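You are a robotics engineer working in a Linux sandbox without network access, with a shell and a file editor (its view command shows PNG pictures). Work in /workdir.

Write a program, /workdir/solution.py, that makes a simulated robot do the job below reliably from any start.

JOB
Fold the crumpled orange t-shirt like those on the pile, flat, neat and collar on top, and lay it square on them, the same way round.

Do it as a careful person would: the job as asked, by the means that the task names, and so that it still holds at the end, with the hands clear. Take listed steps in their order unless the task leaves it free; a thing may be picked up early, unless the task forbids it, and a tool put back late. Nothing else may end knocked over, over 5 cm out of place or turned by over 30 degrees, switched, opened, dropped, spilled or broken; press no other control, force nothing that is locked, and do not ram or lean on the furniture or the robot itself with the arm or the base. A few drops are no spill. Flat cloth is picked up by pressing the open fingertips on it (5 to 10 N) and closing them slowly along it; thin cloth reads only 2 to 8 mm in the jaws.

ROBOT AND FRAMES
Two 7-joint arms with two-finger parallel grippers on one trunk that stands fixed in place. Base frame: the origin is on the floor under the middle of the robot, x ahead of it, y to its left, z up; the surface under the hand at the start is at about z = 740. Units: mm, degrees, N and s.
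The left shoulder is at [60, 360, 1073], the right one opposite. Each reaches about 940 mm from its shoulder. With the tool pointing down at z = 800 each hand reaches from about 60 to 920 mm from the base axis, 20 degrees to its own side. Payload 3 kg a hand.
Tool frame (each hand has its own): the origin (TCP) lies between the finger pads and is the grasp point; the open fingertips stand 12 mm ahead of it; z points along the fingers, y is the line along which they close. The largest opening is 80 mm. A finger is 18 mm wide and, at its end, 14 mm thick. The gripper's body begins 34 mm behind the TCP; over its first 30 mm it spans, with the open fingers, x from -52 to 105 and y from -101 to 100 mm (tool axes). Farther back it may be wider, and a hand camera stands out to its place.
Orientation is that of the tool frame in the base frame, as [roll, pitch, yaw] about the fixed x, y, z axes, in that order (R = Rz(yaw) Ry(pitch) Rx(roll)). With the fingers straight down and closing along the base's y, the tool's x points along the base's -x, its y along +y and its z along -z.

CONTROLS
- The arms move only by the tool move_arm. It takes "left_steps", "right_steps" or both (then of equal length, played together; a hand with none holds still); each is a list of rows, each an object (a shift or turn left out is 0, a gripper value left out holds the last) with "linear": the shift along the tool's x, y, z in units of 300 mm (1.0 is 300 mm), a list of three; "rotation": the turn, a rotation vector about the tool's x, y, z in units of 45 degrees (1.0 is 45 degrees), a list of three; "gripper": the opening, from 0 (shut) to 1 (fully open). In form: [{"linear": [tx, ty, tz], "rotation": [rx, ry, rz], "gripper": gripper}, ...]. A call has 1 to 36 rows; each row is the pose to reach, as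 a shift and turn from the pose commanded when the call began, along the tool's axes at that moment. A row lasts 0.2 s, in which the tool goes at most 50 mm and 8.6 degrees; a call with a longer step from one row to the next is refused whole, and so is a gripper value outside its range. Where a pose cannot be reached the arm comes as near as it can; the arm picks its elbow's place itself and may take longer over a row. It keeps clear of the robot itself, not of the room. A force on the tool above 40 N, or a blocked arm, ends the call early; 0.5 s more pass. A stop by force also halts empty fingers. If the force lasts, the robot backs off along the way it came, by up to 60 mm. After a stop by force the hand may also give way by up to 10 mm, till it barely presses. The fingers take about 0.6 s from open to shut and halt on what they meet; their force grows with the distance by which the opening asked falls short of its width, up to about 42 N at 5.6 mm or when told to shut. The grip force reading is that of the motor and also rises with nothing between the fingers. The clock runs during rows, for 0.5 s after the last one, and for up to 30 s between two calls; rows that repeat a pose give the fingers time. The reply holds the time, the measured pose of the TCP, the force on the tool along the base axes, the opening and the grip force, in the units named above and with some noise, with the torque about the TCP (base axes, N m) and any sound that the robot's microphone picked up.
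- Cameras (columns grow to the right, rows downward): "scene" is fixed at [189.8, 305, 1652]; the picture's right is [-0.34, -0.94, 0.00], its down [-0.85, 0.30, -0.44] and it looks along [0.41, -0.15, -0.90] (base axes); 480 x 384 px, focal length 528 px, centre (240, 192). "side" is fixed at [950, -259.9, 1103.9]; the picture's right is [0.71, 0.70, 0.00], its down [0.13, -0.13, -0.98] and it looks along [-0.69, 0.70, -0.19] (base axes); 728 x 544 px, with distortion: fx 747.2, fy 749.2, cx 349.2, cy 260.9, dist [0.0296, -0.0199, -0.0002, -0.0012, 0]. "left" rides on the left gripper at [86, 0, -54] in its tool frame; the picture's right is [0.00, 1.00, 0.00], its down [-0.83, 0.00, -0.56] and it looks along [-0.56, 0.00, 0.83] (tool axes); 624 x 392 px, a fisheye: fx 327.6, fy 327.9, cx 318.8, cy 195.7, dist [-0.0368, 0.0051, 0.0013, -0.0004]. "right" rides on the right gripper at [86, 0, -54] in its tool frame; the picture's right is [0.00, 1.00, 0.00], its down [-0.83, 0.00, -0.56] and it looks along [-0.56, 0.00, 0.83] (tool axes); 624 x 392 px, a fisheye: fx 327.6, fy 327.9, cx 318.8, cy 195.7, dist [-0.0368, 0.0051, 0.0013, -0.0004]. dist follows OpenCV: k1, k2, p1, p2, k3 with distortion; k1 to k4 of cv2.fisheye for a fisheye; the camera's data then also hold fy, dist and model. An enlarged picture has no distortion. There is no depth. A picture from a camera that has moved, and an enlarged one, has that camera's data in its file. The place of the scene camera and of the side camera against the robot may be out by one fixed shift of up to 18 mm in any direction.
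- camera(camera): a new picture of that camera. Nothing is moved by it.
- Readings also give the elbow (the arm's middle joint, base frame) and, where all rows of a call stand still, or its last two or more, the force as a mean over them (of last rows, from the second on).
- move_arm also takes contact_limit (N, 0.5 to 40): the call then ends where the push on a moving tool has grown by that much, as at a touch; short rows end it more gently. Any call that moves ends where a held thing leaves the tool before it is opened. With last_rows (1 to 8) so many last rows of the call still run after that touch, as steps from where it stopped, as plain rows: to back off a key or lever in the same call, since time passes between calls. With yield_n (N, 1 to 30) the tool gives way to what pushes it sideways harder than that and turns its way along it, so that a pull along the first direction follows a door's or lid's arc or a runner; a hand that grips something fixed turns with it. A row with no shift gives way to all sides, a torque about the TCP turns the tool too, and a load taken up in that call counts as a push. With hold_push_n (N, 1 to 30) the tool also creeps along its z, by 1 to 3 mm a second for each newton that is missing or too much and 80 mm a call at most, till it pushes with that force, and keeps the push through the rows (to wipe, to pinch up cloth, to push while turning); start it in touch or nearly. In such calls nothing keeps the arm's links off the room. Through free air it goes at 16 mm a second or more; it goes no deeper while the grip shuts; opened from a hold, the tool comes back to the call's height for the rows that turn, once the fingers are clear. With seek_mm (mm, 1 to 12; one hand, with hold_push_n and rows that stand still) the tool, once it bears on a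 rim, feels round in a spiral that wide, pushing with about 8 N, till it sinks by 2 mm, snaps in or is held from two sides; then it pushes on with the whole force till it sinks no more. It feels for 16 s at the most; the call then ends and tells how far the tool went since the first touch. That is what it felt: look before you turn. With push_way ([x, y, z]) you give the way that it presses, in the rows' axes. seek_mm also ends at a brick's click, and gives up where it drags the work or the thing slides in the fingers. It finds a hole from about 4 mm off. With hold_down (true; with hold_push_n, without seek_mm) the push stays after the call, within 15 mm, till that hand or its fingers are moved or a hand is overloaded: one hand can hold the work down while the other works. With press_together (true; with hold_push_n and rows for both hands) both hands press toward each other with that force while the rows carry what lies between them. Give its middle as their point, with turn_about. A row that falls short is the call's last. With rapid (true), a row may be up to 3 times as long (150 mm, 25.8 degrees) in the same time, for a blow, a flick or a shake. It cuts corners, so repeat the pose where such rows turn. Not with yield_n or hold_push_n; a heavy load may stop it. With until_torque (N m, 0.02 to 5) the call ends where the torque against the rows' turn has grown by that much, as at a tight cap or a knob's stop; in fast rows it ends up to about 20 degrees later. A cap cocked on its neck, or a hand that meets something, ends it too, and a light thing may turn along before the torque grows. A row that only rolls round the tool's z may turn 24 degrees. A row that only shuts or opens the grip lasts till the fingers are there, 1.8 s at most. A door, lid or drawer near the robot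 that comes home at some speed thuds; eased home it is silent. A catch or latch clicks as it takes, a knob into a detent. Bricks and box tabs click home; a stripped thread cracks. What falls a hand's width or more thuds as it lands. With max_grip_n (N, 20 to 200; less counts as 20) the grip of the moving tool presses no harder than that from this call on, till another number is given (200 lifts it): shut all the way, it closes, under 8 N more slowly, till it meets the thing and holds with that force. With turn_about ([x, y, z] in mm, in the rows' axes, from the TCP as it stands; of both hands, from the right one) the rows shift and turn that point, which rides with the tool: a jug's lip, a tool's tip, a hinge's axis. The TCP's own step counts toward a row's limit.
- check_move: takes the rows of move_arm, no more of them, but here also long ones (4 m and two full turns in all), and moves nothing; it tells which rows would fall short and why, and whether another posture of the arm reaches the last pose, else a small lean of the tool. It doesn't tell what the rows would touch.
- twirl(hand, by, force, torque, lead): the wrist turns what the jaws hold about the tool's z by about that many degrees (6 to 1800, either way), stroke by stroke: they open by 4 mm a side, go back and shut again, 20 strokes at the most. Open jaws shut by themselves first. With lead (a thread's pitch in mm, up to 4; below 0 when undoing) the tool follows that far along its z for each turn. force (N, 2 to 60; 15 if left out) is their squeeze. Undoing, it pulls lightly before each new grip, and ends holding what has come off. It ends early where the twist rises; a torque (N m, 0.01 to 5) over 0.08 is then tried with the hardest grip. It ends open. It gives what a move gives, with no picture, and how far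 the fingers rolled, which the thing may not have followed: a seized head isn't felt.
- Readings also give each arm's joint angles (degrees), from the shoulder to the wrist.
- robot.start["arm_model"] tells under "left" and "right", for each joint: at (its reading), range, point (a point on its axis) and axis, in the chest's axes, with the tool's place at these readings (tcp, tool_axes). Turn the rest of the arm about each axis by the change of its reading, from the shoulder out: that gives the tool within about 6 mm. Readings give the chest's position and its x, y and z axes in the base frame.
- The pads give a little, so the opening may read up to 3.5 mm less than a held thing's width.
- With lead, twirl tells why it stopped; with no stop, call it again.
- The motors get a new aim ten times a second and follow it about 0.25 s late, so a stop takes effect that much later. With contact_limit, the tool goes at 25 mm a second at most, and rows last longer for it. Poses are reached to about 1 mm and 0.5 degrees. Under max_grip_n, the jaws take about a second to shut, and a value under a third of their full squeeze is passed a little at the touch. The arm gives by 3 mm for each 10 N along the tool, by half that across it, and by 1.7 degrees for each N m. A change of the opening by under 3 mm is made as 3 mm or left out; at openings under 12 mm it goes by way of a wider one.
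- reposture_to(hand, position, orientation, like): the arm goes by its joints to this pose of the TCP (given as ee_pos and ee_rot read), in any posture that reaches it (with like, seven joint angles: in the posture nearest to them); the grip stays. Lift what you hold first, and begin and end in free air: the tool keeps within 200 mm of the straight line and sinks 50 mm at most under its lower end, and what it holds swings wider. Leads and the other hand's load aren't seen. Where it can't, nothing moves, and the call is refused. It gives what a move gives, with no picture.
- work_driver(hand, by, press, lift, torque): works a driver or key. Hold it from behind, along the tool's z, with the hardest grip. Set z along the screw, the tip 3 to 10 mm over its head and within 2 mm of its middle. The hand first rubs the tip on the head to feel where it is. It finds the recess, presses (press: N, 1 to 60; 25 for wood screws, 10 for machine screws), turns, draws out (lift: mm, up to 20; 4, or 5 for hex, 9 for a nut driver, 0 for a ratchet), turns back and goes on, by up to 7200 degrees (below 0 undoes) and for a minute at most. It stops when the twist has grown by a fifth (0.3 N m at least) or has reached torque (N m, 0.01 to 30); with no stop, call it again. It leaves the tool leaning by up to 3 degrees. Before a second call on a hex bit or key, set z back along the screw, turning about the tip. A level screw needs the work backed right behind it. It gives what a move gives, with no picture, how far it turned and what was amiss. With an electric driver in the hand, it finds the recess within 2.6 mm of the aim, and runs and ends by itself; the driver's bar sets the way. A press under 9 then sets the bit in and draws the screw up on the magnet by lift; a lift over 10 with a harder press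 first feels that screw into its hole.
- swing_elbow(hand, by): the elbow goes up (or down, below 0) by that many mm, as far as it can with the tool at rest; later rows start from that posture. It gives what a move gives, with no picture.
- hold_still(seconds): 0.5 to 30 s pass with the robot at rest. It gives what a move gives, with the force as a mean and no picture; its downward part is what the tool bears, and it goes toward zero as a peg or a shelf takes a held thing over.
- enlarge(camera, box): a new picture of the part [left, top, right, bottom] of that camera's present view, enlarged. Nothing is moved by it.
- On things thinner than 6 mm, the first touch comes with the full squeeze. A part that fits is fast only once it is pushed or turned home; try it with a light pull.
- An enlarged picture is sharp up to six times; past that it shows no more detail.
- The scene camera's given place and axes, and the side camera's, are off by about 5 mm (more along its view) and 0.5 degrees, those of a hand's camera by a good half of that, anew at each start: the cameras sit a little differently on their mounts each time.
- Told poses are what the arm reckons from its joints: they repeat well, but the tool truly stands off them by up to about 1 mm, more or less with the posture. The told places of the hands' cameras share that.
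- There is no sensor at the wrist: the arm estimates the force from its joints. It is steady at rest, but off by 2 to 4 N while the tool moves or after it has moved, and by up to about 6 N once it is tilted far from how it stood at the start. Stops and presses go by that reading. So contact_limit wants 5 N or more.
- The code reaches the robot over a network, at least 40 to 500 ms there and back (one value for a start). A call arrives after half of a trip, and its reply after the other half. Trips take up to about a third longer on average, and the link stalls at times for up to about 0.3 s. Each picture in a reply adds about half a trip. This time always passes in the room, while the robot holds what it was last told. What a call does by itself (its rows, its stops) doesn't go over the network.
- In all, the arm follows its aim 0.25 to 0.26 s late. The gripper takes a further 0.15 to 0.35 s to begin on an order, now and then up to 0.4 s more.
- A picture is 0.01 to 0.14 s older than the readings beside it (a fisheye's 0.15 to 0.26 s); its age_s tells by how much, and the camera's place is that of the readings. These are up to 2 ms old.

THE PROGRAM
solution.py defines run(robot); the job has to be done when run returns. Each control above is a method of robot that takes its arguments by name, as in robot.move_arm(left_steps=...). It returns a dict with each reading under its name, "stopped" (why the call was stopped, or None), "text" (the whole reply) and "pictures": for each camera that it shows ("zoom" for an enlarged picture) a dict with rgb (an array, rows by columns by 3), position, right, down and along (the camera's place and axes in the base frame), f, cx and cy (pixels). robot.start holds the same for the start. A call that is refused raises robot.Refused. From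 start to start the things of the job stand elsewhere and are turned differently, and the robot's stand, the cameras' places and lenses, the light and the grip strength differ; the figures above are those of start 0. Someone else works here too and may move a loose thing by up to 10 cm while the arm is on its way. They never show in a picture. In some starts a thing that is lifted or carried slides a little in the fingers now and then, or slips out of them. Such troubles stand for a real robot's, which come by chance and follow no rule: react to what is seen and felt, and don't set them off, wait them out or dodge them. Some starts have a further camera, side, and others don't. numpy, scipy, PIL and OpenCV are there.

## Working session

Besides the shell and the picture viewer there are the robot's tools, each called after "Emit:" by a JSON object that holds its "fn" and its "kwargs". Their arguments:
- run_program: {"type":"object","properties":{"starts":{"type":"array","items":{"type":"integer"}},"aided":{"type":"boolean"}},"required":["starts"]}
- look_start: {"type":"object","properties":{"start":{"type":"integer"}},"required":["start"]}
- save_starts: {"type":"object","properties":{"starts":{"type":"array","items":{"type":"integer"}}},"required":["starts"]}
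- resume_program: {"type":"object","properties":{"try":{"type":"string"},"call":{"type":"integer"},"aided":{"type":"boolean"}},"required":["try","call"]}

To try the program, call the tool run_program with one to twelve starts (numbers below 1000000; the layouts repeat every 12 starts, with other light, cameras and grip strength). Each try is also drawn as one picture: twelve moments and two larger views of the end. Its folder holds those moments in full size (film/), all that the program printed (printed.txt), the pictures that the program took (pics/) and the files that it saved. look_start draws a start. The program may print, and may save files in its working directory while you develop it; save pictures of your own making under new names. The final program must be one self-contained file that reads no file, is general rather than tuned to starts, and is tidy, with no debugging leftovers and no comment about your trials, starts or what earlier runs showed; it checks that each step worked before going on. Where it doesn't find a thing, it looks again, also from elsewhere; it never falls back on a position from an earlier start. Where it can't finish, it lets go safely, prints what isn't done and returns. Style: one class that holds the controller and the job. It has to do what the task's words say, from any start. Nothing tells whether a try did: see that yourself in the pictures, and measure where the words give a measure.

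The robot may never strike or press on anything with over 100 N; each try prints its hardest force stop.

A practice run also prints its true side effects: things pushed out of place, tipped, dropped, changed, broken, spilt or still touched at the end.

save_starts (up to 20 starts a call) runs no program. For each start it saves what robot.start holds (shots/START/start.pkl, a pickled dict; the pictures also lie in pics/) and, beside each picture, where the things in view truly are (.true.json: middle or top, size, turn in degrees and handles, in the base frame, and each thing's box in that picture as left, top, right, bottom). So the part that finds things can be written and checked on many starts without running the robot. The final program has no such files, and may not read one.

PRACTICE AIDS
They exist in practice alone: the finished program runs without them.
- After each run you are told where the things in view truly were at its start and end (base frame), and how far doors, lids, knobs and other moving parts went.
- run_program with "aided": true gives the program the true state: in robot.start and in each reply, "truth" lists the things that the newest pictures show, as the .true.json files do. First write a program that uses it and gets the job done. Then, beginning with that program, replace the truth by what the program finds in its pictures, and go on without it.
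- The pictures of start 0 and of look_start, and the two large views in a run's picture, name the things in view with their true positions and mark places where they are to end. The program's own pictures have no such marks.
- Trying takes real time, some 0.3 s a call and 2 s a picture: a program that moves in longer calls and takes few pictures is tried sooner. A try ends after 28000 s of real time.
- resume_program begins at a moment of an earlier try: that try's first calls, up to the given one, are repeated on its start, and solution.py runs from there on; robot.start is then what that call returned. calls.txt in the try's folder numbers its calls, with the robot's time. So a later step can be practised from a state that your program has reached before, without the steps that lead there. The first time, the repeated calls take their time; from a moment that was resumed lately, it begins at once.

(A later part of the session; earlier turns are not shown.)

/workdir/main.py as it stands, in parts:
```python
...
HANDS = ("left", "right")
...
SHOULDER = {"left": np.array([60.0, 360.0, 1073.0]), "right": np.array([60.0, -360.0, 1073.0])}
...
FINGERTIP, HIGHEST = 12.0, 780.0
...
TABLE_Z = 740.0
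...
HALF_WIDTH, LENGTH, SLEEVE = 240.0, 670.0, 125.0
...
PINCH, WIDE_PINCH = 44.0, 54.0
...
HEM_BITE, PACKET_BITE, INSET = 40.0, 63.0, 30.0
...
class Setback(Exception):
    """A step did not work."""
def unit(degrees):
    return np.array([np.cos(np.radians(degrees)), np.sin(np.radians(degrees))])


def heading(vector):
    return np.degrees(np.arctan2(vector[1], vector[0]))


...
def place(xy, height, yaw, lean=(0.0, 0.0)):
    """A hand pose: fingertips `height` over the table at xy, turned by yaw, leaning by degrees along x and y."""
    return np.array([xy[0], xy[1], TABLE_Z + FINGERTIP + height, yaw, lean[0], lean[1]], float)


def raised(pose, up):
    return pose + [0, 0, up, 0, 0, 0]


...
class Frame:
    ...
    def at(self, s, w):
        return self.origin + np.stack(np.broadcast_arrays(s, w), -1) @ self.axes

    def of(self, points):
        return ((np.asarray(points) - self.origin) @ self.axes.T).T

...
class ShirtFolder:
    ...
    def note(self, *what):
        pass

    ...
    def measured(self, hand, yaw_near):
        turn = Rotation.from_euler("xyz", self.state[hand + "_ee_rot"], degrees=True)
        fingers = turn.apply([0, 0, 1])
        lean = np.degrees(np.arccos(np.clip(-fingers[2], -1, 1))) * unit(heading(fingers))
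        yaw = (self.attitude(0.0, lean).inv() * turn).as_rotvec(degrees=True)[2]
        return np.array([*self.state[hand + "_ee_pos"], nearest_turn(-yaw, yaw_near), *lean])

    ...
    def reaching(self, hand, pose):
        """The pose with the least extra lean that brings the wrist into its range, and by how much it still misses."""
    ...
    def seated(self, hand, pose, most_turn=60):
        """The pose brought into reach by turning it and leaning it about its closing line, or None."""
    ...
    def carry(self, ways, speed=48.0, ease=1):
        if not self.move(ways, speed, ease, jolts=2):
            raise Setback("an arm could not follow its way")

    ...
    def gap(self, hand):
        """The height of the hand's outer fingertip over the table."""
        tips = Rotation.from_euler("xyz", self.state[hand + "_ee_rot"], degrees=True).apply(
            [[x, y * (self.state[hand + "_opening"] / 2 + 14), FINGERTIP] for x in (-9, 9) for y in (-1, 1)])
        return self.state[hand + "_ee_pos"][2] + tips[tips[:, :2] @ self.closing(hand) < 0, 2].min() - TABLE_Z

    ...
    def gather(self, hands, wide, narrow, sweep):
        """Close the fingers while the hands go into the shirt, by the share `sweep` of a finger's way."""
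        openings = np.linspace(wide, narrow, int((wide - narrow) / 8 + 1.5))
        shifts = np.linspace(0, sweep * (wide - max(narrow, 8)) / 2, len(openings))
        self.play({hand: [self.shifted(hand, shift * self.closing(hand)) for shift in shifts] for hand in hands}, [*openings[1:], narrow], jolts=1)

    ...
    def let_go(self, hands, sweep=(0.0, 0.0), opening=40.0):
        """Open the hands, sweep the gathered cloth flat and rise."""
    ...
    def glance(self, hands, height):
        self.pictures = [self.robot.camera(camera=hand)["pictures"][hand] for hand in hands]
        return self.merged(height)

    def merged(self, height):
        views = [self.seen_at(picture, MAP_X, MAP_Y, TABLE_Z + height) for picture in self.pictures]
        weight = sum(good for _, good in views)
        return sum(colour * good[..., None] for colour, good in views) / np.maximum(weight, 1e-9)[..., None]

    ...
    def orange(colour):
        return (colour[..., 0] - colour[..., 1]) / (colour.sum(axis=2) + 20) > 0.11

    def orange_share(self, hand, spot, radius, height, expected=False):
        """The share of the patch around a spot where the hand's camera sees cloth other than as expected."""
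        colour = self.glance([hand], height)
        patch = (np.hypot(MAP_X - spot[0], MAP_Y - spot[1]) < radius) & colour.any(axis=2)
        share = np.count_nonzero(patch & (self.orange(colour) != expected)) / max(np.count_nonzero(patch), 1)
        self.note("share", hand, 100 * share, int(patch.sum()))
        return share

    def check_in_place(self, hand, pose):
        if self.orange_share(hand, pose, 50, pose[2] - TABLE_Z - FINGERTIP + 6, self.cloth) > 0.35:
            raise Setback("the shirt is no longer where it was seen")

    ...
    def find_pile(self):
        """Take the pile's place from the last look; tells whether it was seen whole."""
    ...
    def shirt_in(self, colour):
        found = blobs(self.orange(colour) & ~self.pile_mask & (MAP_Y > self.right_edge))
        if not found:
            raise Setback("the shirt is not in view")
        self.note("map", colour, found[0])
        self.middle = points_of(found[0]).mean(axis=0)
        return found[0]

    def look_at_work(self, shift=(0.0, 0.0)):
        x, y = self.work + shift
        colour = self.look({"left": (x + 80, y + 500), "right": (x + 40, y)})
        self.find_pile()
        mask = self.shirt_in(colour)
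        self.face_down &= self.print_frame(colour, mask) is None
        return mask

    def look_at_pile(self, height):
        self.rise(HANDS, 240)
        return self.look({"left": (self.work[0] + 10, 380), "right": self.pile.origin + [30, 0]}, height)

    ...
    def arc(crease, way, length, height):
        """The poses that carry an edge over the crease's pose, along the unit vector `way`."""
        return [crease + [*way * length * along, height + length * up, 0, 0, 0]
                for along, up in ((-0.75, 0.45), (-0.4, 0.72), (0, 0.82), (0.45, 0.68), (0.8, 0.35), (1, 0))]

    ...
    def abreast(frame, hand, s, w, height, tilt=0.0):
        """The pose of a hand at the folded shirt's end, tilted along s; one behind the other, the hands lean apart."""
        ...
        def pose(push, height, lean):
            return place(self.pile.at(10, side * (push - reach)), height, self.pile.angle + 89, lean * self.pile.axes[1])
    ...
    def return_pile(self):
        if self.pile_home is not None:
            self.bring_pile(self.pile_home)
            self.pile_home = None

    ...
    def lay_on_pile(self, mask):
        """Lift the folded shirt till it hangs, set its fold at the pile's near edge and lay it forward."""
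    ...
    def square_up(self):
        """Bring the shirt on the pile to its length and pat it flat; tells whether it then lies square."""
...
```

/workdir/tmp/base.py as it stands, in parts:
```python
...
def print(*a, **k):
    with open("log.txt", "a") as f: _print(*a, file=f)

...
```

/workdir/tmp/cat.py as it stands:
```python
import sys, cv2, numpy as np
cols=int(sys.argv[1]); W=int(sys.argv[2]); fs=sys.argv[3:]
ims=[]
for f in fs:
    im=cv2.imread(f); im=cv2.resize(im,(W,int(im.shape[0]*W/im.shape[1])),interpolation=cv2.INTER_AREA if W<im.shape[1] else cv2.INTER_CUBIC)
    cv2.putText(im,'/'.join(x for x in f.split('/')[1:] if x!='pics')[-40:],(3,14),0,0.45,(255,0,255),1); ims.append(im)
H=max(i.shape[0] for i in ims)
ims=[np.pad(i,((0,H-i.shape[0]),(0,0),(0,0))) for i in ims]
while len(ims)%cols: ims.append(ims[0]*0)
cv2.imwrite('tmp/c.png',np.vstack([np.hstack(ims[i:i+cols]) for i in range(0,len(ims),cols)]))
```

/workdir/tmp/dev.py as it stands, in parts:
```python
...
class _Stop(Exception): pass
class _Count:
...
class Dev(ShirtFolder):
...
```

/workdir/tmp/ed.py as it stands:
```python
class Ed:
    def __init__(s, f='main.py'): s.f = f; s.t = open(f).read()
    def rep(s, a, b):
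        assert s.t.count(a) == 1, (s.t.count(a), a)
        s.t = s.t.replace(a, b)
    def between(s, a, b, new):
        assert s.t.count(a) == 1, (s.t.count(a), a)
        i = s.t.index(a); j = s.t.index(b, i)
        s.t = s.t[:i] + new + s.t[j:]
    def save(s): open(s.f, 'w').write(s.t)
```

```bash
cd /workdir && cat > tmp/gaps.py <<'E'
import sys,re,glob,numpy as np
from scipy.spatial.transform import Rotation
for d in sorted(glob.glob('runs/03[5-7]_start*')):
    L=open(d+'/log.txt').read().split('\n'); step={}; cur=None
    for l in L:
        if l.startswith('STEP'): cur=l.split()[1]
        elif l.startswith('  #'): step[int(l.split()[0][1:])]=cur
    B=[b for b in open(d+'/full.txt').read().split('--- #')[1:]]
    out=[]
    for i,b in enumerate(B[:-1]):
        h=b.split('\n')[0]
        if "'contact_limit': 8" in h and "contact_limit" not in B[i+1].split('\n')[0]:
            st={a:eval(v) for a,v in re.findall(r'^(\w+(?: angles)?): (\[.*\]|[-\d.]+)$',b,re.M)}
            n=int(b.split()[0])
            if step.get(n) in('fold_in_half','lay_on_pile'): continue
            for hand in('left','right'):
                if hand+'_steps' in B[i+1].split('\n')[0]:
                    R=Rotation.from_euler('xyz',st[hand+'_ee_rot'],degrees=True);o=st[hand+'_opening']
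                    g=st[hand+'_ee_pos'][2]+R.apply([[x,y*(o/2+14),12] for x in(-9,9) for y in(-1,1)])[:,2].min()-740
                    if g<1.3: out.append(f"{step.get(n)}:{hand[0]}{g:.1f}/{st[hand+'_contact_force'][2]:.0f}N/{np.degrees(np.arccos(-R.apply([0,0,1])[2])):.0f}deg")
    if out: print(d[5:],*out)
E
python tmp/gaps.py; ls runs/037_start13; grep -rhi "hardest" runs/03[5-7]_start*/*.txt | head
```

```text
035_start0 fold_near_side:l1.0/2N/0deg fold_far_side:l0.3/1N/5deg
035_start8 fold_far_side:l1.2/6N/19deg
036_start0 open_out:l1.0/2N/0deg open_out:l1.2/4N/0deg fold_near_side:l1.1/3N/0deg
037_start10 take_tip:r0.5/1N/0deg
037_start18 take_tip:r0.3/0N/0deg
calls.txt
end_side.png
film
film.png
full.txt
hands08_1.png
hands08_2.png
hands08_3.png
hands13_1.png
hands15_1.png
hands16_1.png
log.txt
map01.png
map02.png
map03.png
map04.png
map05.png
map06.png
map07.png
map08.png
map09.png
map10.png
map11.png
map12.png
map13.png
map14.png
map15.png
map16.png
map17.png
map18.png
pics
printed.txt
snap01_1.png
snap04_1.png
snap05_1.png
snap06_1.png
snap07_1.png
snap09_1.png
snap09_2.png
snap14_1.png
snap17_1.png
solution.py
stops so far: 1, the hardest at 40 N
stops so far: 1, the hardest at 40 N
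stops so far: 1, the hardest at 40 N
stops so far: 1, the hardest at 40 N
stops so far: 1, the hardest at 40 N
stops so far: 1, the hardest at 40 N
stops so far: 1, the hardest at 40 N
stops so far: 1, the hardest at 40 N
stops so far: 1, the hardest at 40 N
stops so far: 1, the hardest at 40 N
```

```bash
cd /workdir && grep -vE "^  #" runs/037_start18/log.txt | head -48 | cut -c1-200; cat > tmp/t1.py <<'E'
import sys; sys.path.insert(0,'.')
from main import *
f=ShirtFolder.__new__(ShirtFolder); f.right_edge=-800
np.set_printoptions(precision=1,suppress=True)
for x in range(840,940,10): print(x,f.seated('left',place((x,351),0,-42)), f.reaching('left',place((x,351),0,-42)))
E
python tmp/t1.py
```

```text
variant {}
pile [ 621. -500.] 0.0 [358. 280.]
table 420.0 522.0 -782.0
work [ 570. -168.]
pile [ 623. -495.] 0.0 [354. 278.]
map 1 after call 6 848.0 own [[530, -280, 745], [509, 162, 742], [759, -66, 745], [723, -133, 741]] neck [711.0, -66.0, 779.0] cor [[777, -156, 779], [764, 32, 749], [509, 162, 742], [473, -246, 752]]
tips 438.2 51.7
STEP shake_out 0 False
tips 438.2 51.7
share left 4.8 1969
share right 4.1 1964
map 2 after call 24 1013.0 own [[320, -92, 1003], [327, 62, 595], [589, 422, 741], [620, 46, 741]] neck [791.0, 206.0, 742.0] cor [[781, 46, 748], [642, 457, 742], [376, 277, 705], [320, -92, 1003]] {
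chest [804. 206.] 7.5 84.9096 5.9603963
shoulder [754.  62.] [ -68.4 -136.2] True
share left 1.1 1941
touch 310.0 601.6
work [ 570. -168.]
pile [ 623. -495.] 0.0 [354. 278.]
map 3 after call 38 774.0 own [[511, -197, 746], [713, -215, 742], [872, 318, 741], [558, 281, 749]] neck [520.0, 453.0, 742.0] cor [[893, 299, 747], [448, 466, 756], [412, -166, 744], [713, -215, 742
STEP fold_near_side 0 False
chest [522. 470.] 91.5 85.69636 82.50693
hem [ 715.3 -219.6] 80.7 3.8 1.9
spots [675.6 412. ] [ 626.8 -177.8] 591.8
share left 6.5 1962
share right 0.7 1960
touch 310.0 611.0
work [ 570. -168.]
pile [ 623. -495.] 0.0 [354. 278.]
map 4 after call 53 764.0 own [[797, -182, 742], [522, -172, 748], [627, 377, 748], [913, 351, 742]] neck [569.0, 492.0, 742.0] cor [[797, -182, 742], [913, 351, 742], [437, 482, 747], [424, -169, 753
chest [566. 508.] 90.0 86.813255 89.331505
chest [566. 508.] 90.0 86.813255 89.331505
hem [ 809.9 -182.4] 89.3 7.4 0.4
lay flaws [ 0.4  0.2  0.   0.5  0.5  0.1 -0.1]
STEP fold_far_side 1 True
chest [566. 508.] 90.0 86.813255 89.331505
hem [ 809.9 -182.4] 89.3 7.4 0.4
spots -95.6 -220.2 -578.2 -101.3 0.0
SETBACK the shirt lies out of reach
work [ 570. -168.]
pile [ 621. -493.] 0.0 [354. 278.]
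map 5 after call 56 764.0 own [[797, -182, 742], [522, -172, 748], [627, 377, 748], [913, 351, 742]] neck [569.0, 492.0, 742.0] cor [[797, -182, 742], [913, 351, 742], [437, 482, 747], [424, -169, 753
chest [566. 510.] 90.0 89.95363 85.74569
chest [566. 510.] 90.0 89.95363 85.74569
hem [ 809.  -182.6] 89.0 5.6 0.8
lay flaws [ 0.3  0.3  0.   0.5  0.4  0.2 -0.1]
STEP fold_far_side 1 True
chest [566. 510.] 90.0 89.95363 85.74569
hem [ 809.  -182.6] 89.0 5.6 0.8
840 [840. 351. 752. -42.   0.   0.] (array([840., 351., 752., -42.,   0.,   0.]), np.float64(0.0))
850 [850.  351.  752.  -42.    1.5  -1.3] (array([850., 351., 752., -42.,   1.,  -0.]), np.float64(0.0))
860 [860.  351.  752.  -42.    4.5  -4. ] (array([860., 351., 752., -42.,   4.,  -0.]), np.float64(0.03425084069397144))
870 [870.  351.  752.  -36.    7.3  -5.3] (array([870. , 351. , 752. , -42. ,   7.2,  -0.1]), np.float64(0.0))
880 [880.  351.  752.  -27.   10.7  -5.4] (array([880. , 351. , 752. , -42. ,  10.7,  -0.1]), np.float64(0.0))
890 [890.  351.  752.  -21.   14.9  -5.7] (array([890. , 351. , 752. , -42. ,  14.2,  -0.2]), np.float64(0.0))
900 [900.  351.  752.  -15.   18.4  -4.9] (array([900. , 351. , 752. , -42. ,  18.2,  -0.2]), np.float64(0.0))
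910 None (array([910. , 351. , 752. , -42. ,  22.7,  -0.2]), np.float64(0.0))
920 None (array([920. , 351. , 752. , -42. ,  28. ,  -0.3]), np.float64(0.0))
930 None (array([930. , 351. , 752. , -42. ,  35.2,  -0.4]), np.float64(0.0))
```

```bash
cd /workdir && for r in 035 036 037; do for d in runs/${r}_start*; do echo -n "$d "; awk '/^table/{t=$2} /^work/{w=$0} /^chest/{c=$2" "$3" "$4} /^hem/{h=$2" "$3" "$4} /STEP fold_far_side/{if(!p){p=1; printf "%s | %s | chest %s | hem %s", t,w,c,h}} END{print ""}' $d/log.txt; done; done | grep chest; python tmp/tiles.py 3 1.0 037:18:4 035:6,5:4 036:6,4:4 037:16:4
```

```text
runs/035_start0 270.0 | work [476.5 135. ] | chest [472. 812.] 88.5 | hem [706. 115.3] 90.0
runs/035_start1 320.0 | work [ 530. -216.] | chest [524. 454.] 88.5 | hem [ 749.1 -245.5]
runs/035_start10 272.0 | work [475.6 136. ] | chest [464. 810.] 88.5 | hem [691.4 130. ]
runs/035_start2 316.0 | work [ 530.  -173.4] | chest [528. 510.] 88.5 | hem [ 765. -180.9]
runs/035_start3 420.0 | work [ 570.  -116.8] | chest [564. 560.] 88.5 | hem [ 800.1 -128.5]
runs/035_start4 414.0 | work [ 564.  -132.5] | chest [558. 552.] 88.5 | hem [ 799.3 -150.3]
runs/035_start5 416.0 | work [ 566. -172.] | chest [556. 508.] 90.0 | hem [ 802.5 -178.6]
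runs/035_start6 420.0 | work [ 570. -168.] | chest [558. 512.] 90.0 | hem [ 810.7 -174.5]
runs/035_start7 268.0 | work [ 530.  -164.8] | chest [526. 512.] 88.5 | hem [ 761.5 -182.4]
runs/035_start8 418.0 | work [568.  -12.9] | chest [564. 710.] 87.0 | hem [775.3 28.5] 85.7
runs/035_start9 270.0 | work [ 530.  -170.5] | chest [544. 508.] 85.5 | hem [ 745.9 -196.
runs/036_start1 318.0 | work [ 530. -216.] | chest [526. 464.] 87.0 | hem [ 746.9 -237.2]
runs/036_start2 316.0 | work [ 530.  -173.4] | chest [534. 498.] 88.5 | hem [ 763.5 -196.4]
runs/036_start4 414.0 | work [ 564.  -132.5] | chest [556. 544.] 88.5 | hem [ 793.3 -150.8]
runs/036_start6 418.0 | work [ 568. -168.] | chest [552. 508.] 90.0 | hem [ 811. -176.6]
runs/036_start9 272.0 | work [ 530.  -170.5] | chest [538. 504.] 88.5 | hem [ 759.7 -193.2]
runs/037_start12 268.0 | work [481.7 128.6] | chest [474. 816.] 90.0 | hem [721. 118.3] 90.0
runs/037_start13 318.0 | work [ 530. -218.] | chest [522. 456.] 88.5 | hem [ 763.3 -240.1]
runs/037_start14 318.0 | work [ 530.  -173.4] | chest [534. 506.] 87.0 | hem [ 743.7 -197.
runs/037_start16 418.0 | work [ 568.  -127.3] | chest [562. 548.] 90.0 | hem [ 794.6 -145.9]
runs/037_start18 420.0 | work [ 570. -168.] | chest [566. 508.] 90.0 | hem [ 809.9 -182.4]
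runs/037_start19 270.0 | work [ 530.  -163.4] | chest [540. 514.] 87.0 | hem [ 753.6 -187.9]
runs/037_start20 418.0 | work [568.  -20.6] | chest [566. 658.] 88.5 | hem [793.1 -44.5] 87.5
runs/037_start21 268.0 | work [ 530.  -168.7] | chest [530. 504.] 88.5 | hem [ 766. -193.9]
```

View /workdir/tmp/c.png

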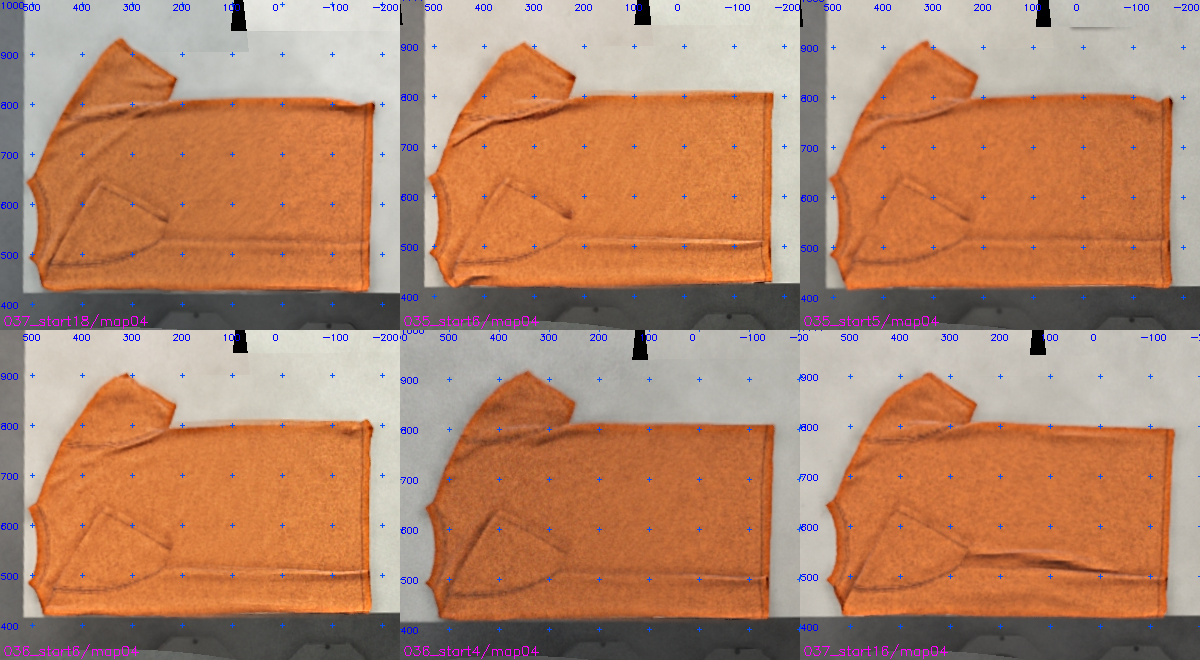

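```bash
cd /workdir && grep -E "^(share|STEP|SETB|tips|length|shoulder|chest)" runs/037_start13/log.txt | tail -32 | cut -c1-100 | tr '\n' ';'; python tmp/tiles.py 4 1.0 037:13:9,10,13,14,15,16,17,18 037:18:8,9,10,11,12,13,14,15
```

```text
share left 9.2 1962;share right 9.8 1960;share left 0.0 113;share right 0.0 111;SETBACK the folded shirt has fallen open;STEP open_out 1 True;length 450.0;STEP take_tip 0 False;STEP take_tip 0 False;share right 38.4 1967;SETBACK the shirt is no longer where it was seen;STEP take_tip 0 False;share right 36.8 1966;SETBACK the shirt is no longer where it was seen;STEP take_tip 0 False;share right 35.8 1962;SETBACK the shirt is no longer where it was seen;STEP take_tip 0 False;share right 26.8 1961;length 732.0;share left 6.3 1963;chest [470.6 279.9] 58.0 55.622513 26.825874;SETBACK the collar does not show;STEP open_out 0 True;length 732.0;STEP take_tip 0 False;share right 10.3 1962;length 760.0;share left 13.7 1963;chest [642.1 282.1] 43.0 96.122375 75.596085;shoulder [690. 130.] [ -68.7 -143.9] True;share left 1.1 1941;
```

View /workdir/tmp/c.png

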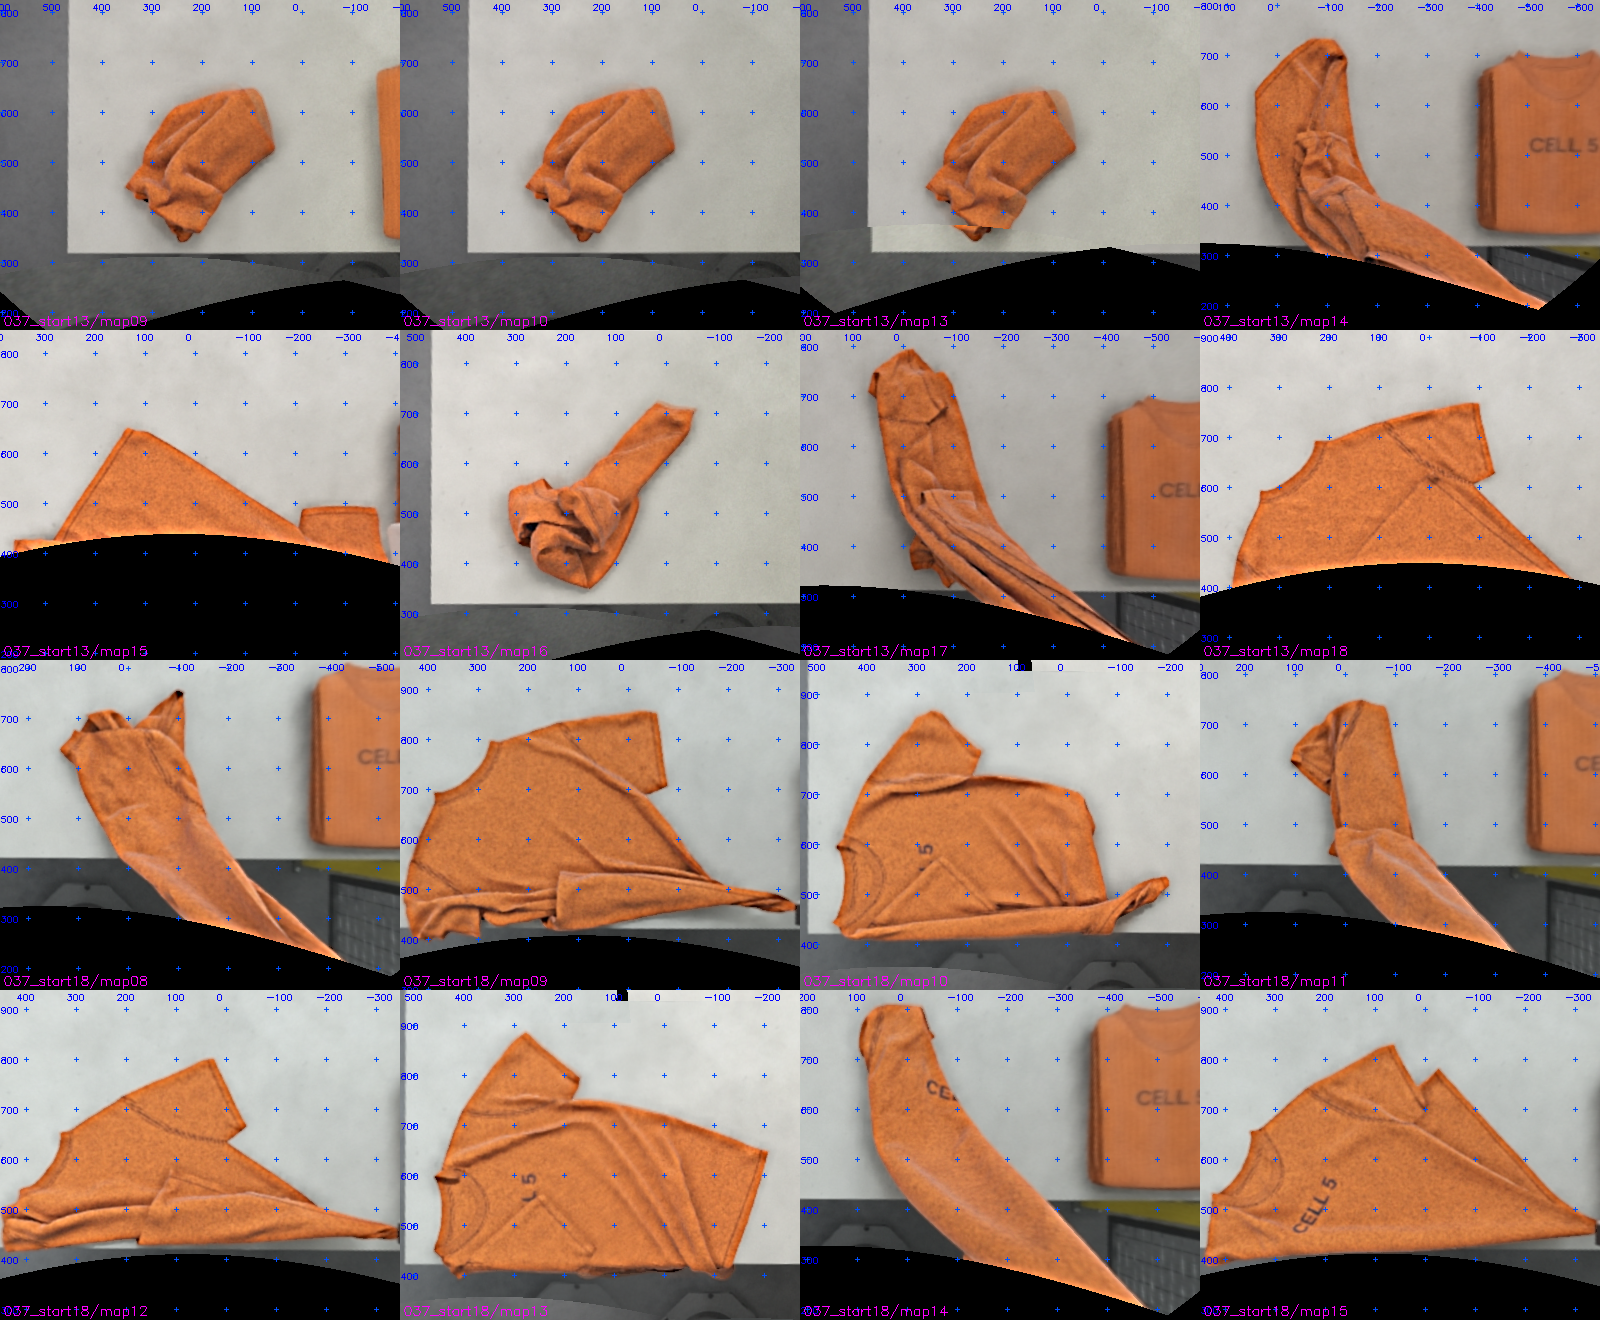

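```bash
cd /workdir && ls -d runs/03[0-3]*; tail -32 runs/033*/solution.py | cut -c1-220; grep -n -A32 "STEP lay_on" runs/037_start20/log.txt | head -40 | cut -c1-170; grep -E "^(table|work)" runs/037_start20/log.txt | head -2
```

```text
runs/030_start3
runs/031_start3
runs/032_start3
runs/033_start3
            elif tag == "end":
                for pose in (place(self.pile.at(0, 330), 110, -90, (0, -30)),):
                    self.travel({"right": raised(pose, 200)}, 80); self.move({"right": [pose]})
                    cv2.imwrite("end_side.png", self.robot.camera(camera="right")["pictures"]["right"]["rgb"][:, :, ::-1])
                    self.move({"right": [raised(pose, 200)]})
            else:
                print(tag, *[round(w, 1) if isinstance(w, float) else w for w in what], file=f)

def which_start(robot):
    p = np.array(robot.start["pictures"]["scene"]["position"])
    k = min(KEYS, key=lambda k: np.linalg.norm(p - KEYS[k]))
    return k if np.linalg.norm(p - KEYS[k]) < 0.3 else None

def run(robot):
    v = VARIANTS.get(which_start(robot), {}) if "scene" in robot.start["pictures"] else {}
    globals().update(v)
    f = Dev(_Count(robot)); f.note("variant", v); f.run()

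KEYS = {0: [189.8, 305.0, 1652.0], 1: [279.4, -148.9, 1673.0], 2: [238.5, 26.8, 1648.8], 3: [749.1, -46.3, 1616.7], 4: [425.0, -43.8, 1704.7], 5: [634.1, -5.1, 1641.8], 6: [822.7, -96.6, 1614.4], 7: [231.3, 169.4, 1648.5
MOST_STEPS = 9
VARIANTS = {k: dict(TUG_BACK=a, TUG_SWEEP=b, TUG_HEIGHT=c) for k, (a, b, c) in enumerate([(18,0,20), (12,0,20), (18,0.5,20), (12,0.5,20), (18,0,20), (6,0.5,20), (18,-1,20), (12,0,35), (18,0,20), (24,0,20), (12,0.5,35), (

def run(robot):
    f = Dev(_Count(robot)); f.aim = {h: f.measured(h, 0) for h in HANDS}
    f.pile, f.pile_size, f.work, f.near_edge, f.right_edge = Frame(*PILE), (354, 280), np.array([568., -116]), 418, -630
    logo, extent = f.inspect()
    s, skew = f.pile.of(logo.origin)[0], 50 * np.radians(logo.angle - f.pile.angle)
    start = s + PRINT_TO_SHOULDER - TUG_BACK
    f.draw_out_chest({"left": start - skew, "right": start + skew}, dict.fromkeys(HANDS, DRAWN_OUT))
    f.inspect()
PILE = ((624.6,-150.8),1.5)
TUG_BACK,TUG_SWEEP,TUG_OPENING,DRAWN_OUT=50,-1,44,135
134:STEP lay_on_pile 1 True
135-  #97 t=237.6 (1935) l[518,381,1292] F[0,-1,-1] o79.9 j[2,90,111,-3] r[590,-249,1292] F[1,0,0] o79.9 j[-11,68,115,10]
136-pile [ 623. -252.] 0.0 [354. 280.]
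137-aside 100 46.0
138-  #100 t=242.5 (1941) l[518,381,1292] F[0,0,-1] o79.9 j[2,90,111,-3] r[632,-437,902] F[1,1,0] o79.9 j[-15,121,41,-102]
139-  #101 t=244.5 (1942) l[518,381,1292] F[0,-1,-1] o79.9 j[2,90,111,-3] r[634,-432,759] F[0,0,0] o79.9 j[-9,118,26,-104]
140-  #102 t=247.3 (1945) l[518,381,1292] F[1,-1,-1] o79.9 j[2,90,111,-3] r[634,-360,762] F[0,-1,0] o79.9 j[-9,119,26,-98]
141-  #104 t=250.1 (1948) l[519,381,1292] F[1,0,-1] o79.9 j[2,90,111,-3] r[634,-409,912] F[2,0,0] o79.9 j[-14,121,42,-98]
142-  #105 t=251.3 (1949) l[519,381,1292] F[0,0,0] o79.9 j[2,90,111,-3] r[634,-410,980] F[1,1,0] o79.9 j[-15,119,50,-96]
143-  #106 t=255.0 (1951) l[518,380,1293] F[0,0,0] o79.9 j[2,90,111,-3] r[594,-206,1292] F[1,-1,-1] o79.9 j[-10,63,116,14]
144-pile [ 625. -210.] 0.0 [354. 280.]
145-map 8 after call 108 778.0 own [[617, 305, 745], [516, 295, 748], [620, 195, 745], [556, 113, 754]] neck [570.0, 304.0, 742.0] cor [[703, -9, 758], [693, 308, 751], [
146-packet [572.1 -31.1] 92.8 347.0 285.3 2.4
147-corners [ 329. -113.] [324. 115.]
148-  #109 t=262.4 (1960) l[673,278,847] F[-1,-2,0] o72.6 j[12,113,37,-168] r[445,262,849] F[1,0,0] o72.9 j[-1,85,46,71]
149-share left 12.7 1963
150-bite left 3.5 -6.0
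151-share right 6.7 1961
152-bite right 0.5 -4.0
153-  #112 t=265.2 (1965) l[678,281,789] F[0,-1,1] o72.6 j[12,110,32,-168] r[448,263,789] F[2,0,-1] o72.9 j[-2,82,42,72]
154-  #113 t=269.2 (1999) l[679,281,759] F[1,-1,3] o72.6 j[11,109,29,-169] r[448,263,760] F[-1,0,3] o73.3 j[-2,80,41,73]
155-  #114 t=270.9 (2021) l[680,280,759] F[1,-1,3] o72.6 j[10,108,30,-168] r[448,262,760] F[2,1,3] o73.3 j[-2,80,41,73]
156-dip left 3.1
157-dip right 2.4
158-  #115 t=271.9 (2034) l[679,280,758] F[1,-1,4] o72.6 j[11,109,29,-169] r[448,263,759] F[2,0,4] o73.3 j[-2,80,41,73]
159-  #116 t=274.1 (2062) l[680,276,758] F[1,1,7] o50.2 j[11,108,30,-169] r[448,259,760] F[2,2,3] o50.5 j[-3,81,41,73]
160-dip left 3.1
161-dip right 2.8
162-  #117 t=275.8 (2083) l[679,276,758] F[1,-1,5] o52.1 j[12,109,29,-170] r[448,258,759] F[2,0,4] o50.5 j[-3,80,42,73]
163-  #118 t=277.9 (2107) l[680,272,759] F[2,1,8] o30.4 j[12,108,29,-169] r[449,254,760] F[2,2,5] o33.0 j[-3,82,42,73]
164-dip left 3.7
165-dip right 3.2
166-  #119 t=278.9 (2119) l[680,271,759] F[2,0,10] o33.3 j[14,109,28,-172] r[449,254,760] F[1,1,4] o33.0 j[-3,80,44,73]
--
179:STEP lay_on_pile 1 True
180-  #133 t=306.7 (2372) l[518,380,1292] F[1,-1,-1] o79.9 j[2,90,111,-3] r[589,-209,1292] F[0,0,0] o79.9 j[-6,65,116,15]
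181-pile [ 624. -210.] 0.0 [356. 280.]
182-aside 60 46.0
183-  #136 t=311.6 (2381) l[518,380,1292] F[1,-2,-1] o79.9 j[2,90,111,-3] r[633,-394,901] F[0,-1,0] o79.9 j[-9,122,40,-95]
184-  #137 t=313.6 (2382) l[517,380,1292] F[0,-2,-1] o79.9 j[2,90,111,-3] r[634,-390,759] F[1,0,1] o79.9 j[-5,119,25,-97]
table 418.0 774.0 -534.0
work [568. -22.]
```

```bash
cd /workdir && cat > tmp/e11.py <<'E'
import sys; sys.path.insert(0,'tmp')
from ed import Ed
e=Ed()
e.rep('''    def farthest_x(self''','''    def in_reach(self, hand, pose):
        """The seated pose, if need be a little nearer to the arm."""
        for nearer in range(0, 45, 4):
            seated = self.seated(hand, pose - [*nearer * unit(heading(pose[:3] - SHOULDER[hand])), 0, 0, 0, 0])
            if seated is not None:
                return seated
        raise Setback("the shirt lies out of reach")

    def farthest_x(self''')
e.rep('''        poses = {hand: self.seated(hand, pose) for hand, pose in poses.items()}
        if any(pose is None for pose in poses.values()):
            raise Setback("the shirt lies out of reach")
''','''        poses = {hand: self.in_reach(hand, pose) for hand, pose in poses.items()}
''')
e.rep("self.check_in_place(hand, pose)\n","self.check_in_place(hand, pose, thickness)\n")
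e.rep("sink = 0.0 if scooping and self.gap(hand) < 0.8 else 0.3 * force","sink = 0.0 if self.gap(hand) < 0.8 else 0.3 * force")
e.rep('''    def check_in_place(self, hand, pose):
        if self.orange_share(hand, pose, 50, pose[2] - TABLE_Z - FINGERTIP + 6, self.cloth) > 0.35:''',
'''    def check_in_place(self, hand, pose, thickness):
        # A tall heap shows another outline from close by.
        if self.orange_share(hand, pose, 50, pose[2] - TABLE_Z - FINGERTIP + 6, self.cloth) > (0.6 if thickness >= HEAP else 0.35):''')
e.rep("HALF_WIDTH, LENGTH, SLEEVE = 240.0, 670.0, 125.0","HALF_WIDTH, LENGTH, SLEEVE, HEAP = 240.0, 670.0, 125.0, 50.0")
e.rep("grips[0])]), 40, 50, 7)","grips[0])]), 40, HEAP, 7)")
e.rep("28)}, PINCH, 50, 7)","28)}, PINCH, HEAP, 7)")
e.rep("WIDE_PINCH, 50, 7)","WIDE_PINCH, HEAP, 7)")
e.rep('''            s, w = crease.of(edges[hand]) - [0, pleats[hand]]
            ways[hand] = np.array(self.arc(place(crease.at(s, 0), 0, 0), crease.axes[1], -w - bites[hand] - 2, 13))''',
'''            s, w = crease.of(self.aim[hand][:2])
            ways[hand] = np.array(self.arc(place(crease.at(s, 0), 0, 0), crease.axes[1], pleats[hand] - w - PINCH / 2 - 2, 13))''')
e.rep('''bites = {"left": 38, "right": 30}''','''depths = {"left": 16, "right": 8}''')
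e.rep("(bites[hand] - PINCH / 2) * crease.axes[1]","depths[hand] * crease.axes[1]")
e.rep("self.abreast(frame, hand, s - HEM_BITE - short, 1.04","self.abreast(frame, hand, s - HEM_BITE - HEM_SHORT[hand] - short, 1.04")
e.rep("HEM_BITE, PACKET_BITE, INSET = 40.0, 63.0, 30.0",'HEM_BITE, PACKET_BITE, INSET = 40.0, 70.0, 30.0\nHEM_SHORT = {"left": 10.0, "right": 3.0}\nSWEEP, SKIM = 1.0, 1.7')
e.rep("PACKET_BITE + 10, 36, 6, 3.0, 0.5)","PACKET_BITE + 10, 36, 6, 3.0, SWEEP)")
e.rep("(self.gap(hand) - 1.7)","(self.gap(hand) - SKIM)")
e.rep('''            self.carry({hand: [rising[hand], raised(grips[hand], 10)] for hand in HANDS}, 25, ease=2)
            self.let_go(HANDS, PACKET_BITE * frame.axes[0])''',
'''            self.carry({hand: [rising[hand], grips[hand] + [*-12 * frame.axes[0], 10, 0, 0, 0]] for hand in HANDS}, 25, ease=2)
            self.let_go(HANDS, (PACKET_BITE - 15) * frame.axes[0])''')
e.rep('''            if step == self.lay_on_pile or self.pile_home is None:
                step(mask)
            else:
                self.return_pile()
''','''            if step != self.lay_on_pile and self.pile_home is not None:
                self.return_pile()
                mask = self.look_at_work()
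            step(mask)
''')
e.rep("abs(frame.angle - 90) < 25","abs(frame.angle - 90) < 32")
e.save()
E
python tmp/e11.py && cat > tmp/res1.py <<'E'

def run(robot):
    f = Dev(_Count(robot)); f.aim = {h: f.measured(h, 0) for h in HANDS}
    f.work, f.near_edge, f.left_edge, f.right_edge = np.array([568., -22]), 418, 774, -534
    f.face_down, f.flips, f.untouched = True, 1, False
    f.cloth = f.orange(f.glance(HANDS, 9.0)); f.find_pile(); f.pile_home = np.array([623., -252])
    mask = f.shirt_in(f.merged(9.0))
    f.fetch_pile = lambda m: m
    if SHORT:
        def stop(*a): raise _Stop()
        hs = f.hang_straight
        def once(frame, hang, ws):
            f.carry = stop; hs(frame, hang, ws); stop()
        f.hang_straight = once
    try:
        f.lay_on_pile(mask)
        f.square_up()
    except _Stop: pass
    except Setback as s: print(s); f.look_at_pile(9.0); f.shirt_in(f.merged(9.0))
    print(*[l for l in open("log.txt") if l.startswith(("hanging", "bite"))])
SHORT = True
E
cat main.py tmp/dev.py tmp/res1.py > solution.py; python -c "import solution"
```

```text
(no output)
```

Emit:
{"fn": "resume_program", "kwargs": {"try": "037_start20", "call": 106, "aided": true}}

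```text
start 20: the program ran to its end; ended at 308 s after 28 calls; force stops 0; side effects: none; picture: runs/038_start20/film.png
truly, at the start (base frame, mm): orange t-shirt middle [672.0, 204.0, 768.0], its own corners (two of the hem, then the upper outer ends) [[588.0, -11.0, 745.0], [500.0, 423.0, 742.0], [782.0, 234.0, 745.0], [756.0, 163.0, 741.0]], the middle of its top edge [734.0, 228.0, 779.0], 26% lying open; folded orange t-shirt middle [630.0, -244.0, 769.0], turned -89.0 degrees; folded orange t-shirt middle [636.0, -252.0, 749.0], turned -91.0 degrees
truly, at the end (base frame, mm): orange t-shirt middle [562.0, 136.0, 753.0], its own corners (two of the hem, then the upper outer ends) [[639.0, 260.0, 751.0], [510.0, 264.0, 747.0], [610.0, 200.0, 746.0], [550.0, 117.0, 754.0]], the middle of its top edge [536.0, 284.0, 742.0], 26% lying open
a shoulder stayed on the table
bite left 4.0 -7.0
 bite right -1.0 -4.0
```

```bash
cd /workdir; cut -c1-175 runs/038_start20/log.txt; ls runs/038_start20 runs/038_start20/pics; python tmp/cat.py 1 1248 runs/038_start20/hands01_1.png runs/037_start20/hands08_1.png runs/037_start14/hands08_1.png
```

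```text
pile [ 625. -210.] 0.0 [354. 280.]
map 1 after call 2 778.0 own [[617, 305, 745], [516, 295, 748], [620, 195, 745], [556, 113, 754]] neck [570.0, 304.0, 742.0] cor [[703, -9, 758], [693, 308, 751], [427, 292, 7
packet [572.6 -31.4] 92.9 346.0 285.7 2.5
corners [ 329. -113.] [326. 115.]
  #3 t=262.4 (1152) l[673,274,849] F[-1,-2,0] o79.9 j[12,113,37,-167] r[445,260,849] F[1,0,0] o79.9 j[-2,86,46,71]
share left 11.6 1958
bite left 4.0 -7.0
share right 6.8 1964
bite right -1.0 -4.0
  #6 t=265.3 (1160) l[679,278,788] F[0,-1,1] o79.9 j[12,110,32,-168] r[448,259,788] F[1,0,1] o79.9 j[-2,84,41,72]
  #7 t=269.1 (1185) l[680,278,760] F[1,-2,3] o79.9 j[11,108,30,-169] r[448,259,760] F[-1,-1,4] o79.9 j[-3,82,40,72]
  #8 t=270.9 (1201) l[680,278,759] F[2,-2,2] o79.9 j[11,109,29,-168] r[448,259,760] F[1,0,2] o79.9 j[-3,82,40,72]
dip left 2.7
dip right 2.6
  #9 t=271.9 (1210) l[680,277,758] F[1,-1,5] o79.9 j[11,109,29,-169] r[448,259,759] F[2,1,3] o79.9 j[-3,81,41,72]
  #10 t=274.4 (1233) l[681,268,758] F[0,1,7] o57.8 j[11,108,29,-168] r[448,249,760] F[2,3,3] o57.8 j[-3,84,40,73]
dip left 2.8
dip right 2.1
  #11 t=275.5 (1242) l[681,268,758] F[0,0,8] o57.8 j[12,108,29,-168] r[448,249,760] F[2,3,3] o57.8 j[-3,84,40,73]
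  #12 t=278.0 (1265) l[682,257,759] F[1,1,10] o36.0 j[12,108,29,-167] r[449,239,760] F[1,2,4] o36.3 j[-3,87,38,73]
dip left 3.8
dip right 4.0
  #13 t=279.0 (1275) l[682,257,759] F[0,0,10] o36.0 j[14,108,28,-169] r[449,238,760] F[1,1,5] o36.3 j[-4,85,42,73]
  #14 t=281.9 (1310) l[683,244,759] F[1,2,12] o6.3 j[14,107,29,-168] r[450,226,761] F[0,3,7] o10.6 j[-4,88,40,73]
  #15 t=283.0 (1322) l[683,244,759] F[1,2,12] o6.3 j[14,107,29,-168] r[450,226,761] F[0,3,7] o10.6 j[-4,88,40,73]
  #16 t=284.8 (1345) l[686,193,852] F[0,-2,-1] o5.9 j[13,83,73,-161] r[450,181,855] F[3,0,-1] o10.2 j[3,104,37,63]
share left 100.0 116
share right 0.0 112
  #21 t=289.0 (1405) l[682,230,764] F[1,-1,2] o5.9 j[14,107,29,-167] r[451,212,769] F[1,2,2] o10.2 j[-4,92,38,73]
  #22 t=294.8 (1459) l[682,230,764] F[1,-1,1] o39.6 j[14,107,29,-167] r[451,212,767] F[1,0,0] o40.3 j[-4,92,39,73]
  #23 t=297.2 (1476) l[679,301,844] F[1,-1,1] o39.9 j[16,112,36,-174] r[448,283,848] F[1,0,0] o40.3 j[-2,74,55,70]
  #24 t=298.6 (1477) l[679,299,979] F[1,-1,-1] o39.9 j[19,110,52,-174] r[447,282,980] F[1,0,0] o40.3 j[-2,72,67,66]
  #25 t=305.1 (1482) l[520,372,1293] F[2,-1,0] o79.9 j[33,89,111,-3] r[595,-211,1292] F[1,0,0] o79.9 j[-14,63,116,13]
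  #26 t=307.2 (1483) l[518,380,1292] F[2,-1,0] o79.9 j[1,90,111,-2] r[595,-210,1292] F[1,0,0] o79.9 j[-14,63,116,13]
map 2 after call 28 788.0 own [[639, 260, 751], [510, 264, 747], [610, 200, 746], [550, 117, 754]] neck [536.0, 284.0, 742.0] cor [[701, -1, 757], [681, 298, 754], [426, 291, 
runs/038_start20:
calls.txt
film
film.png
full.txt
hands01_1.png
log.txt
map01.png
map02.png
pics
printed.txt
solution.py

runs/038_start20/pics:
137_left.json
137_left.png
138_right.json
138_right.png
140_left.json
140_left.png
141_right.json
141_right.png
155_left.json
155_left.png
156_right.json
156_right.png
157_left.json
157_left.png
158_right.json
158_right.png
166_left.json
166_left.png
167_right.json
167_right.png
```

View /workdir/tmp/c.png

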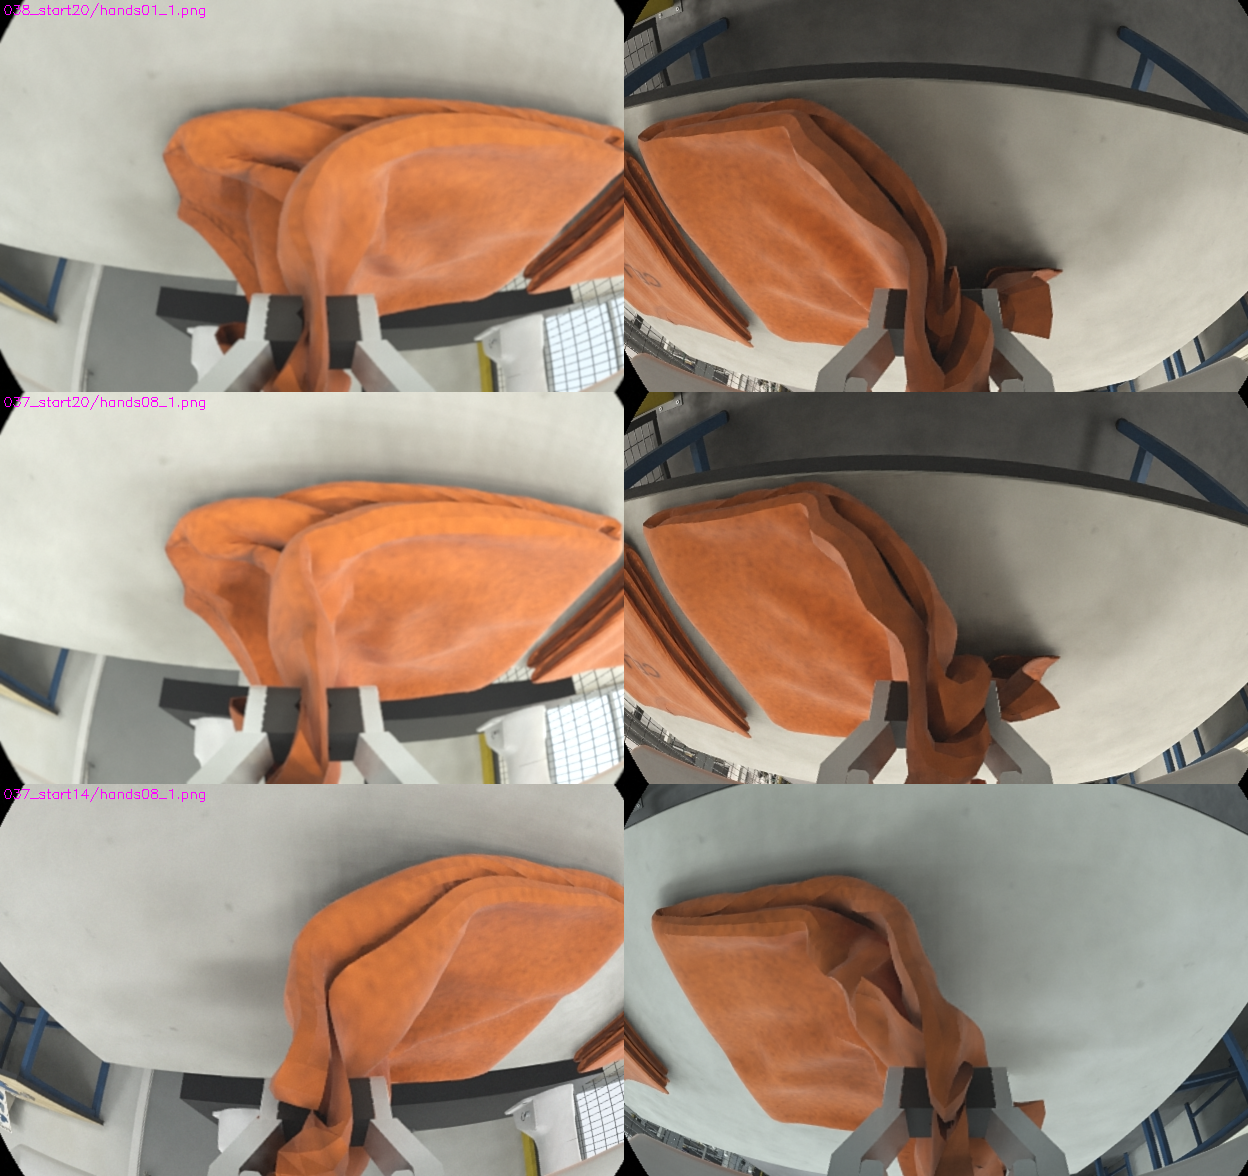

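```bash
cd /workdir && cat >> tmp/res1.py <<'E'
def _g(self, *a):
    if not Dev.sn: self.note("hands")
    ShirtFolder.gather(self, *a); self.note("hands")
Dev.gather = _g
def _s(self, hand, spot, radius, *a):
    v = ShirtFolder.orange_share(self, hand, spot, radius, *a)
    if radius == 12 and v > 0.4 and SHORT: print("missed", hand); raise _Stop()
    return v
Dev.orange_share = _s
E
(cat main.py tmp/dev.py tmp/res1.py; echo "SKIM = 0.6") > solution.py; python -c "import solution"
```

```text
(no output)
```

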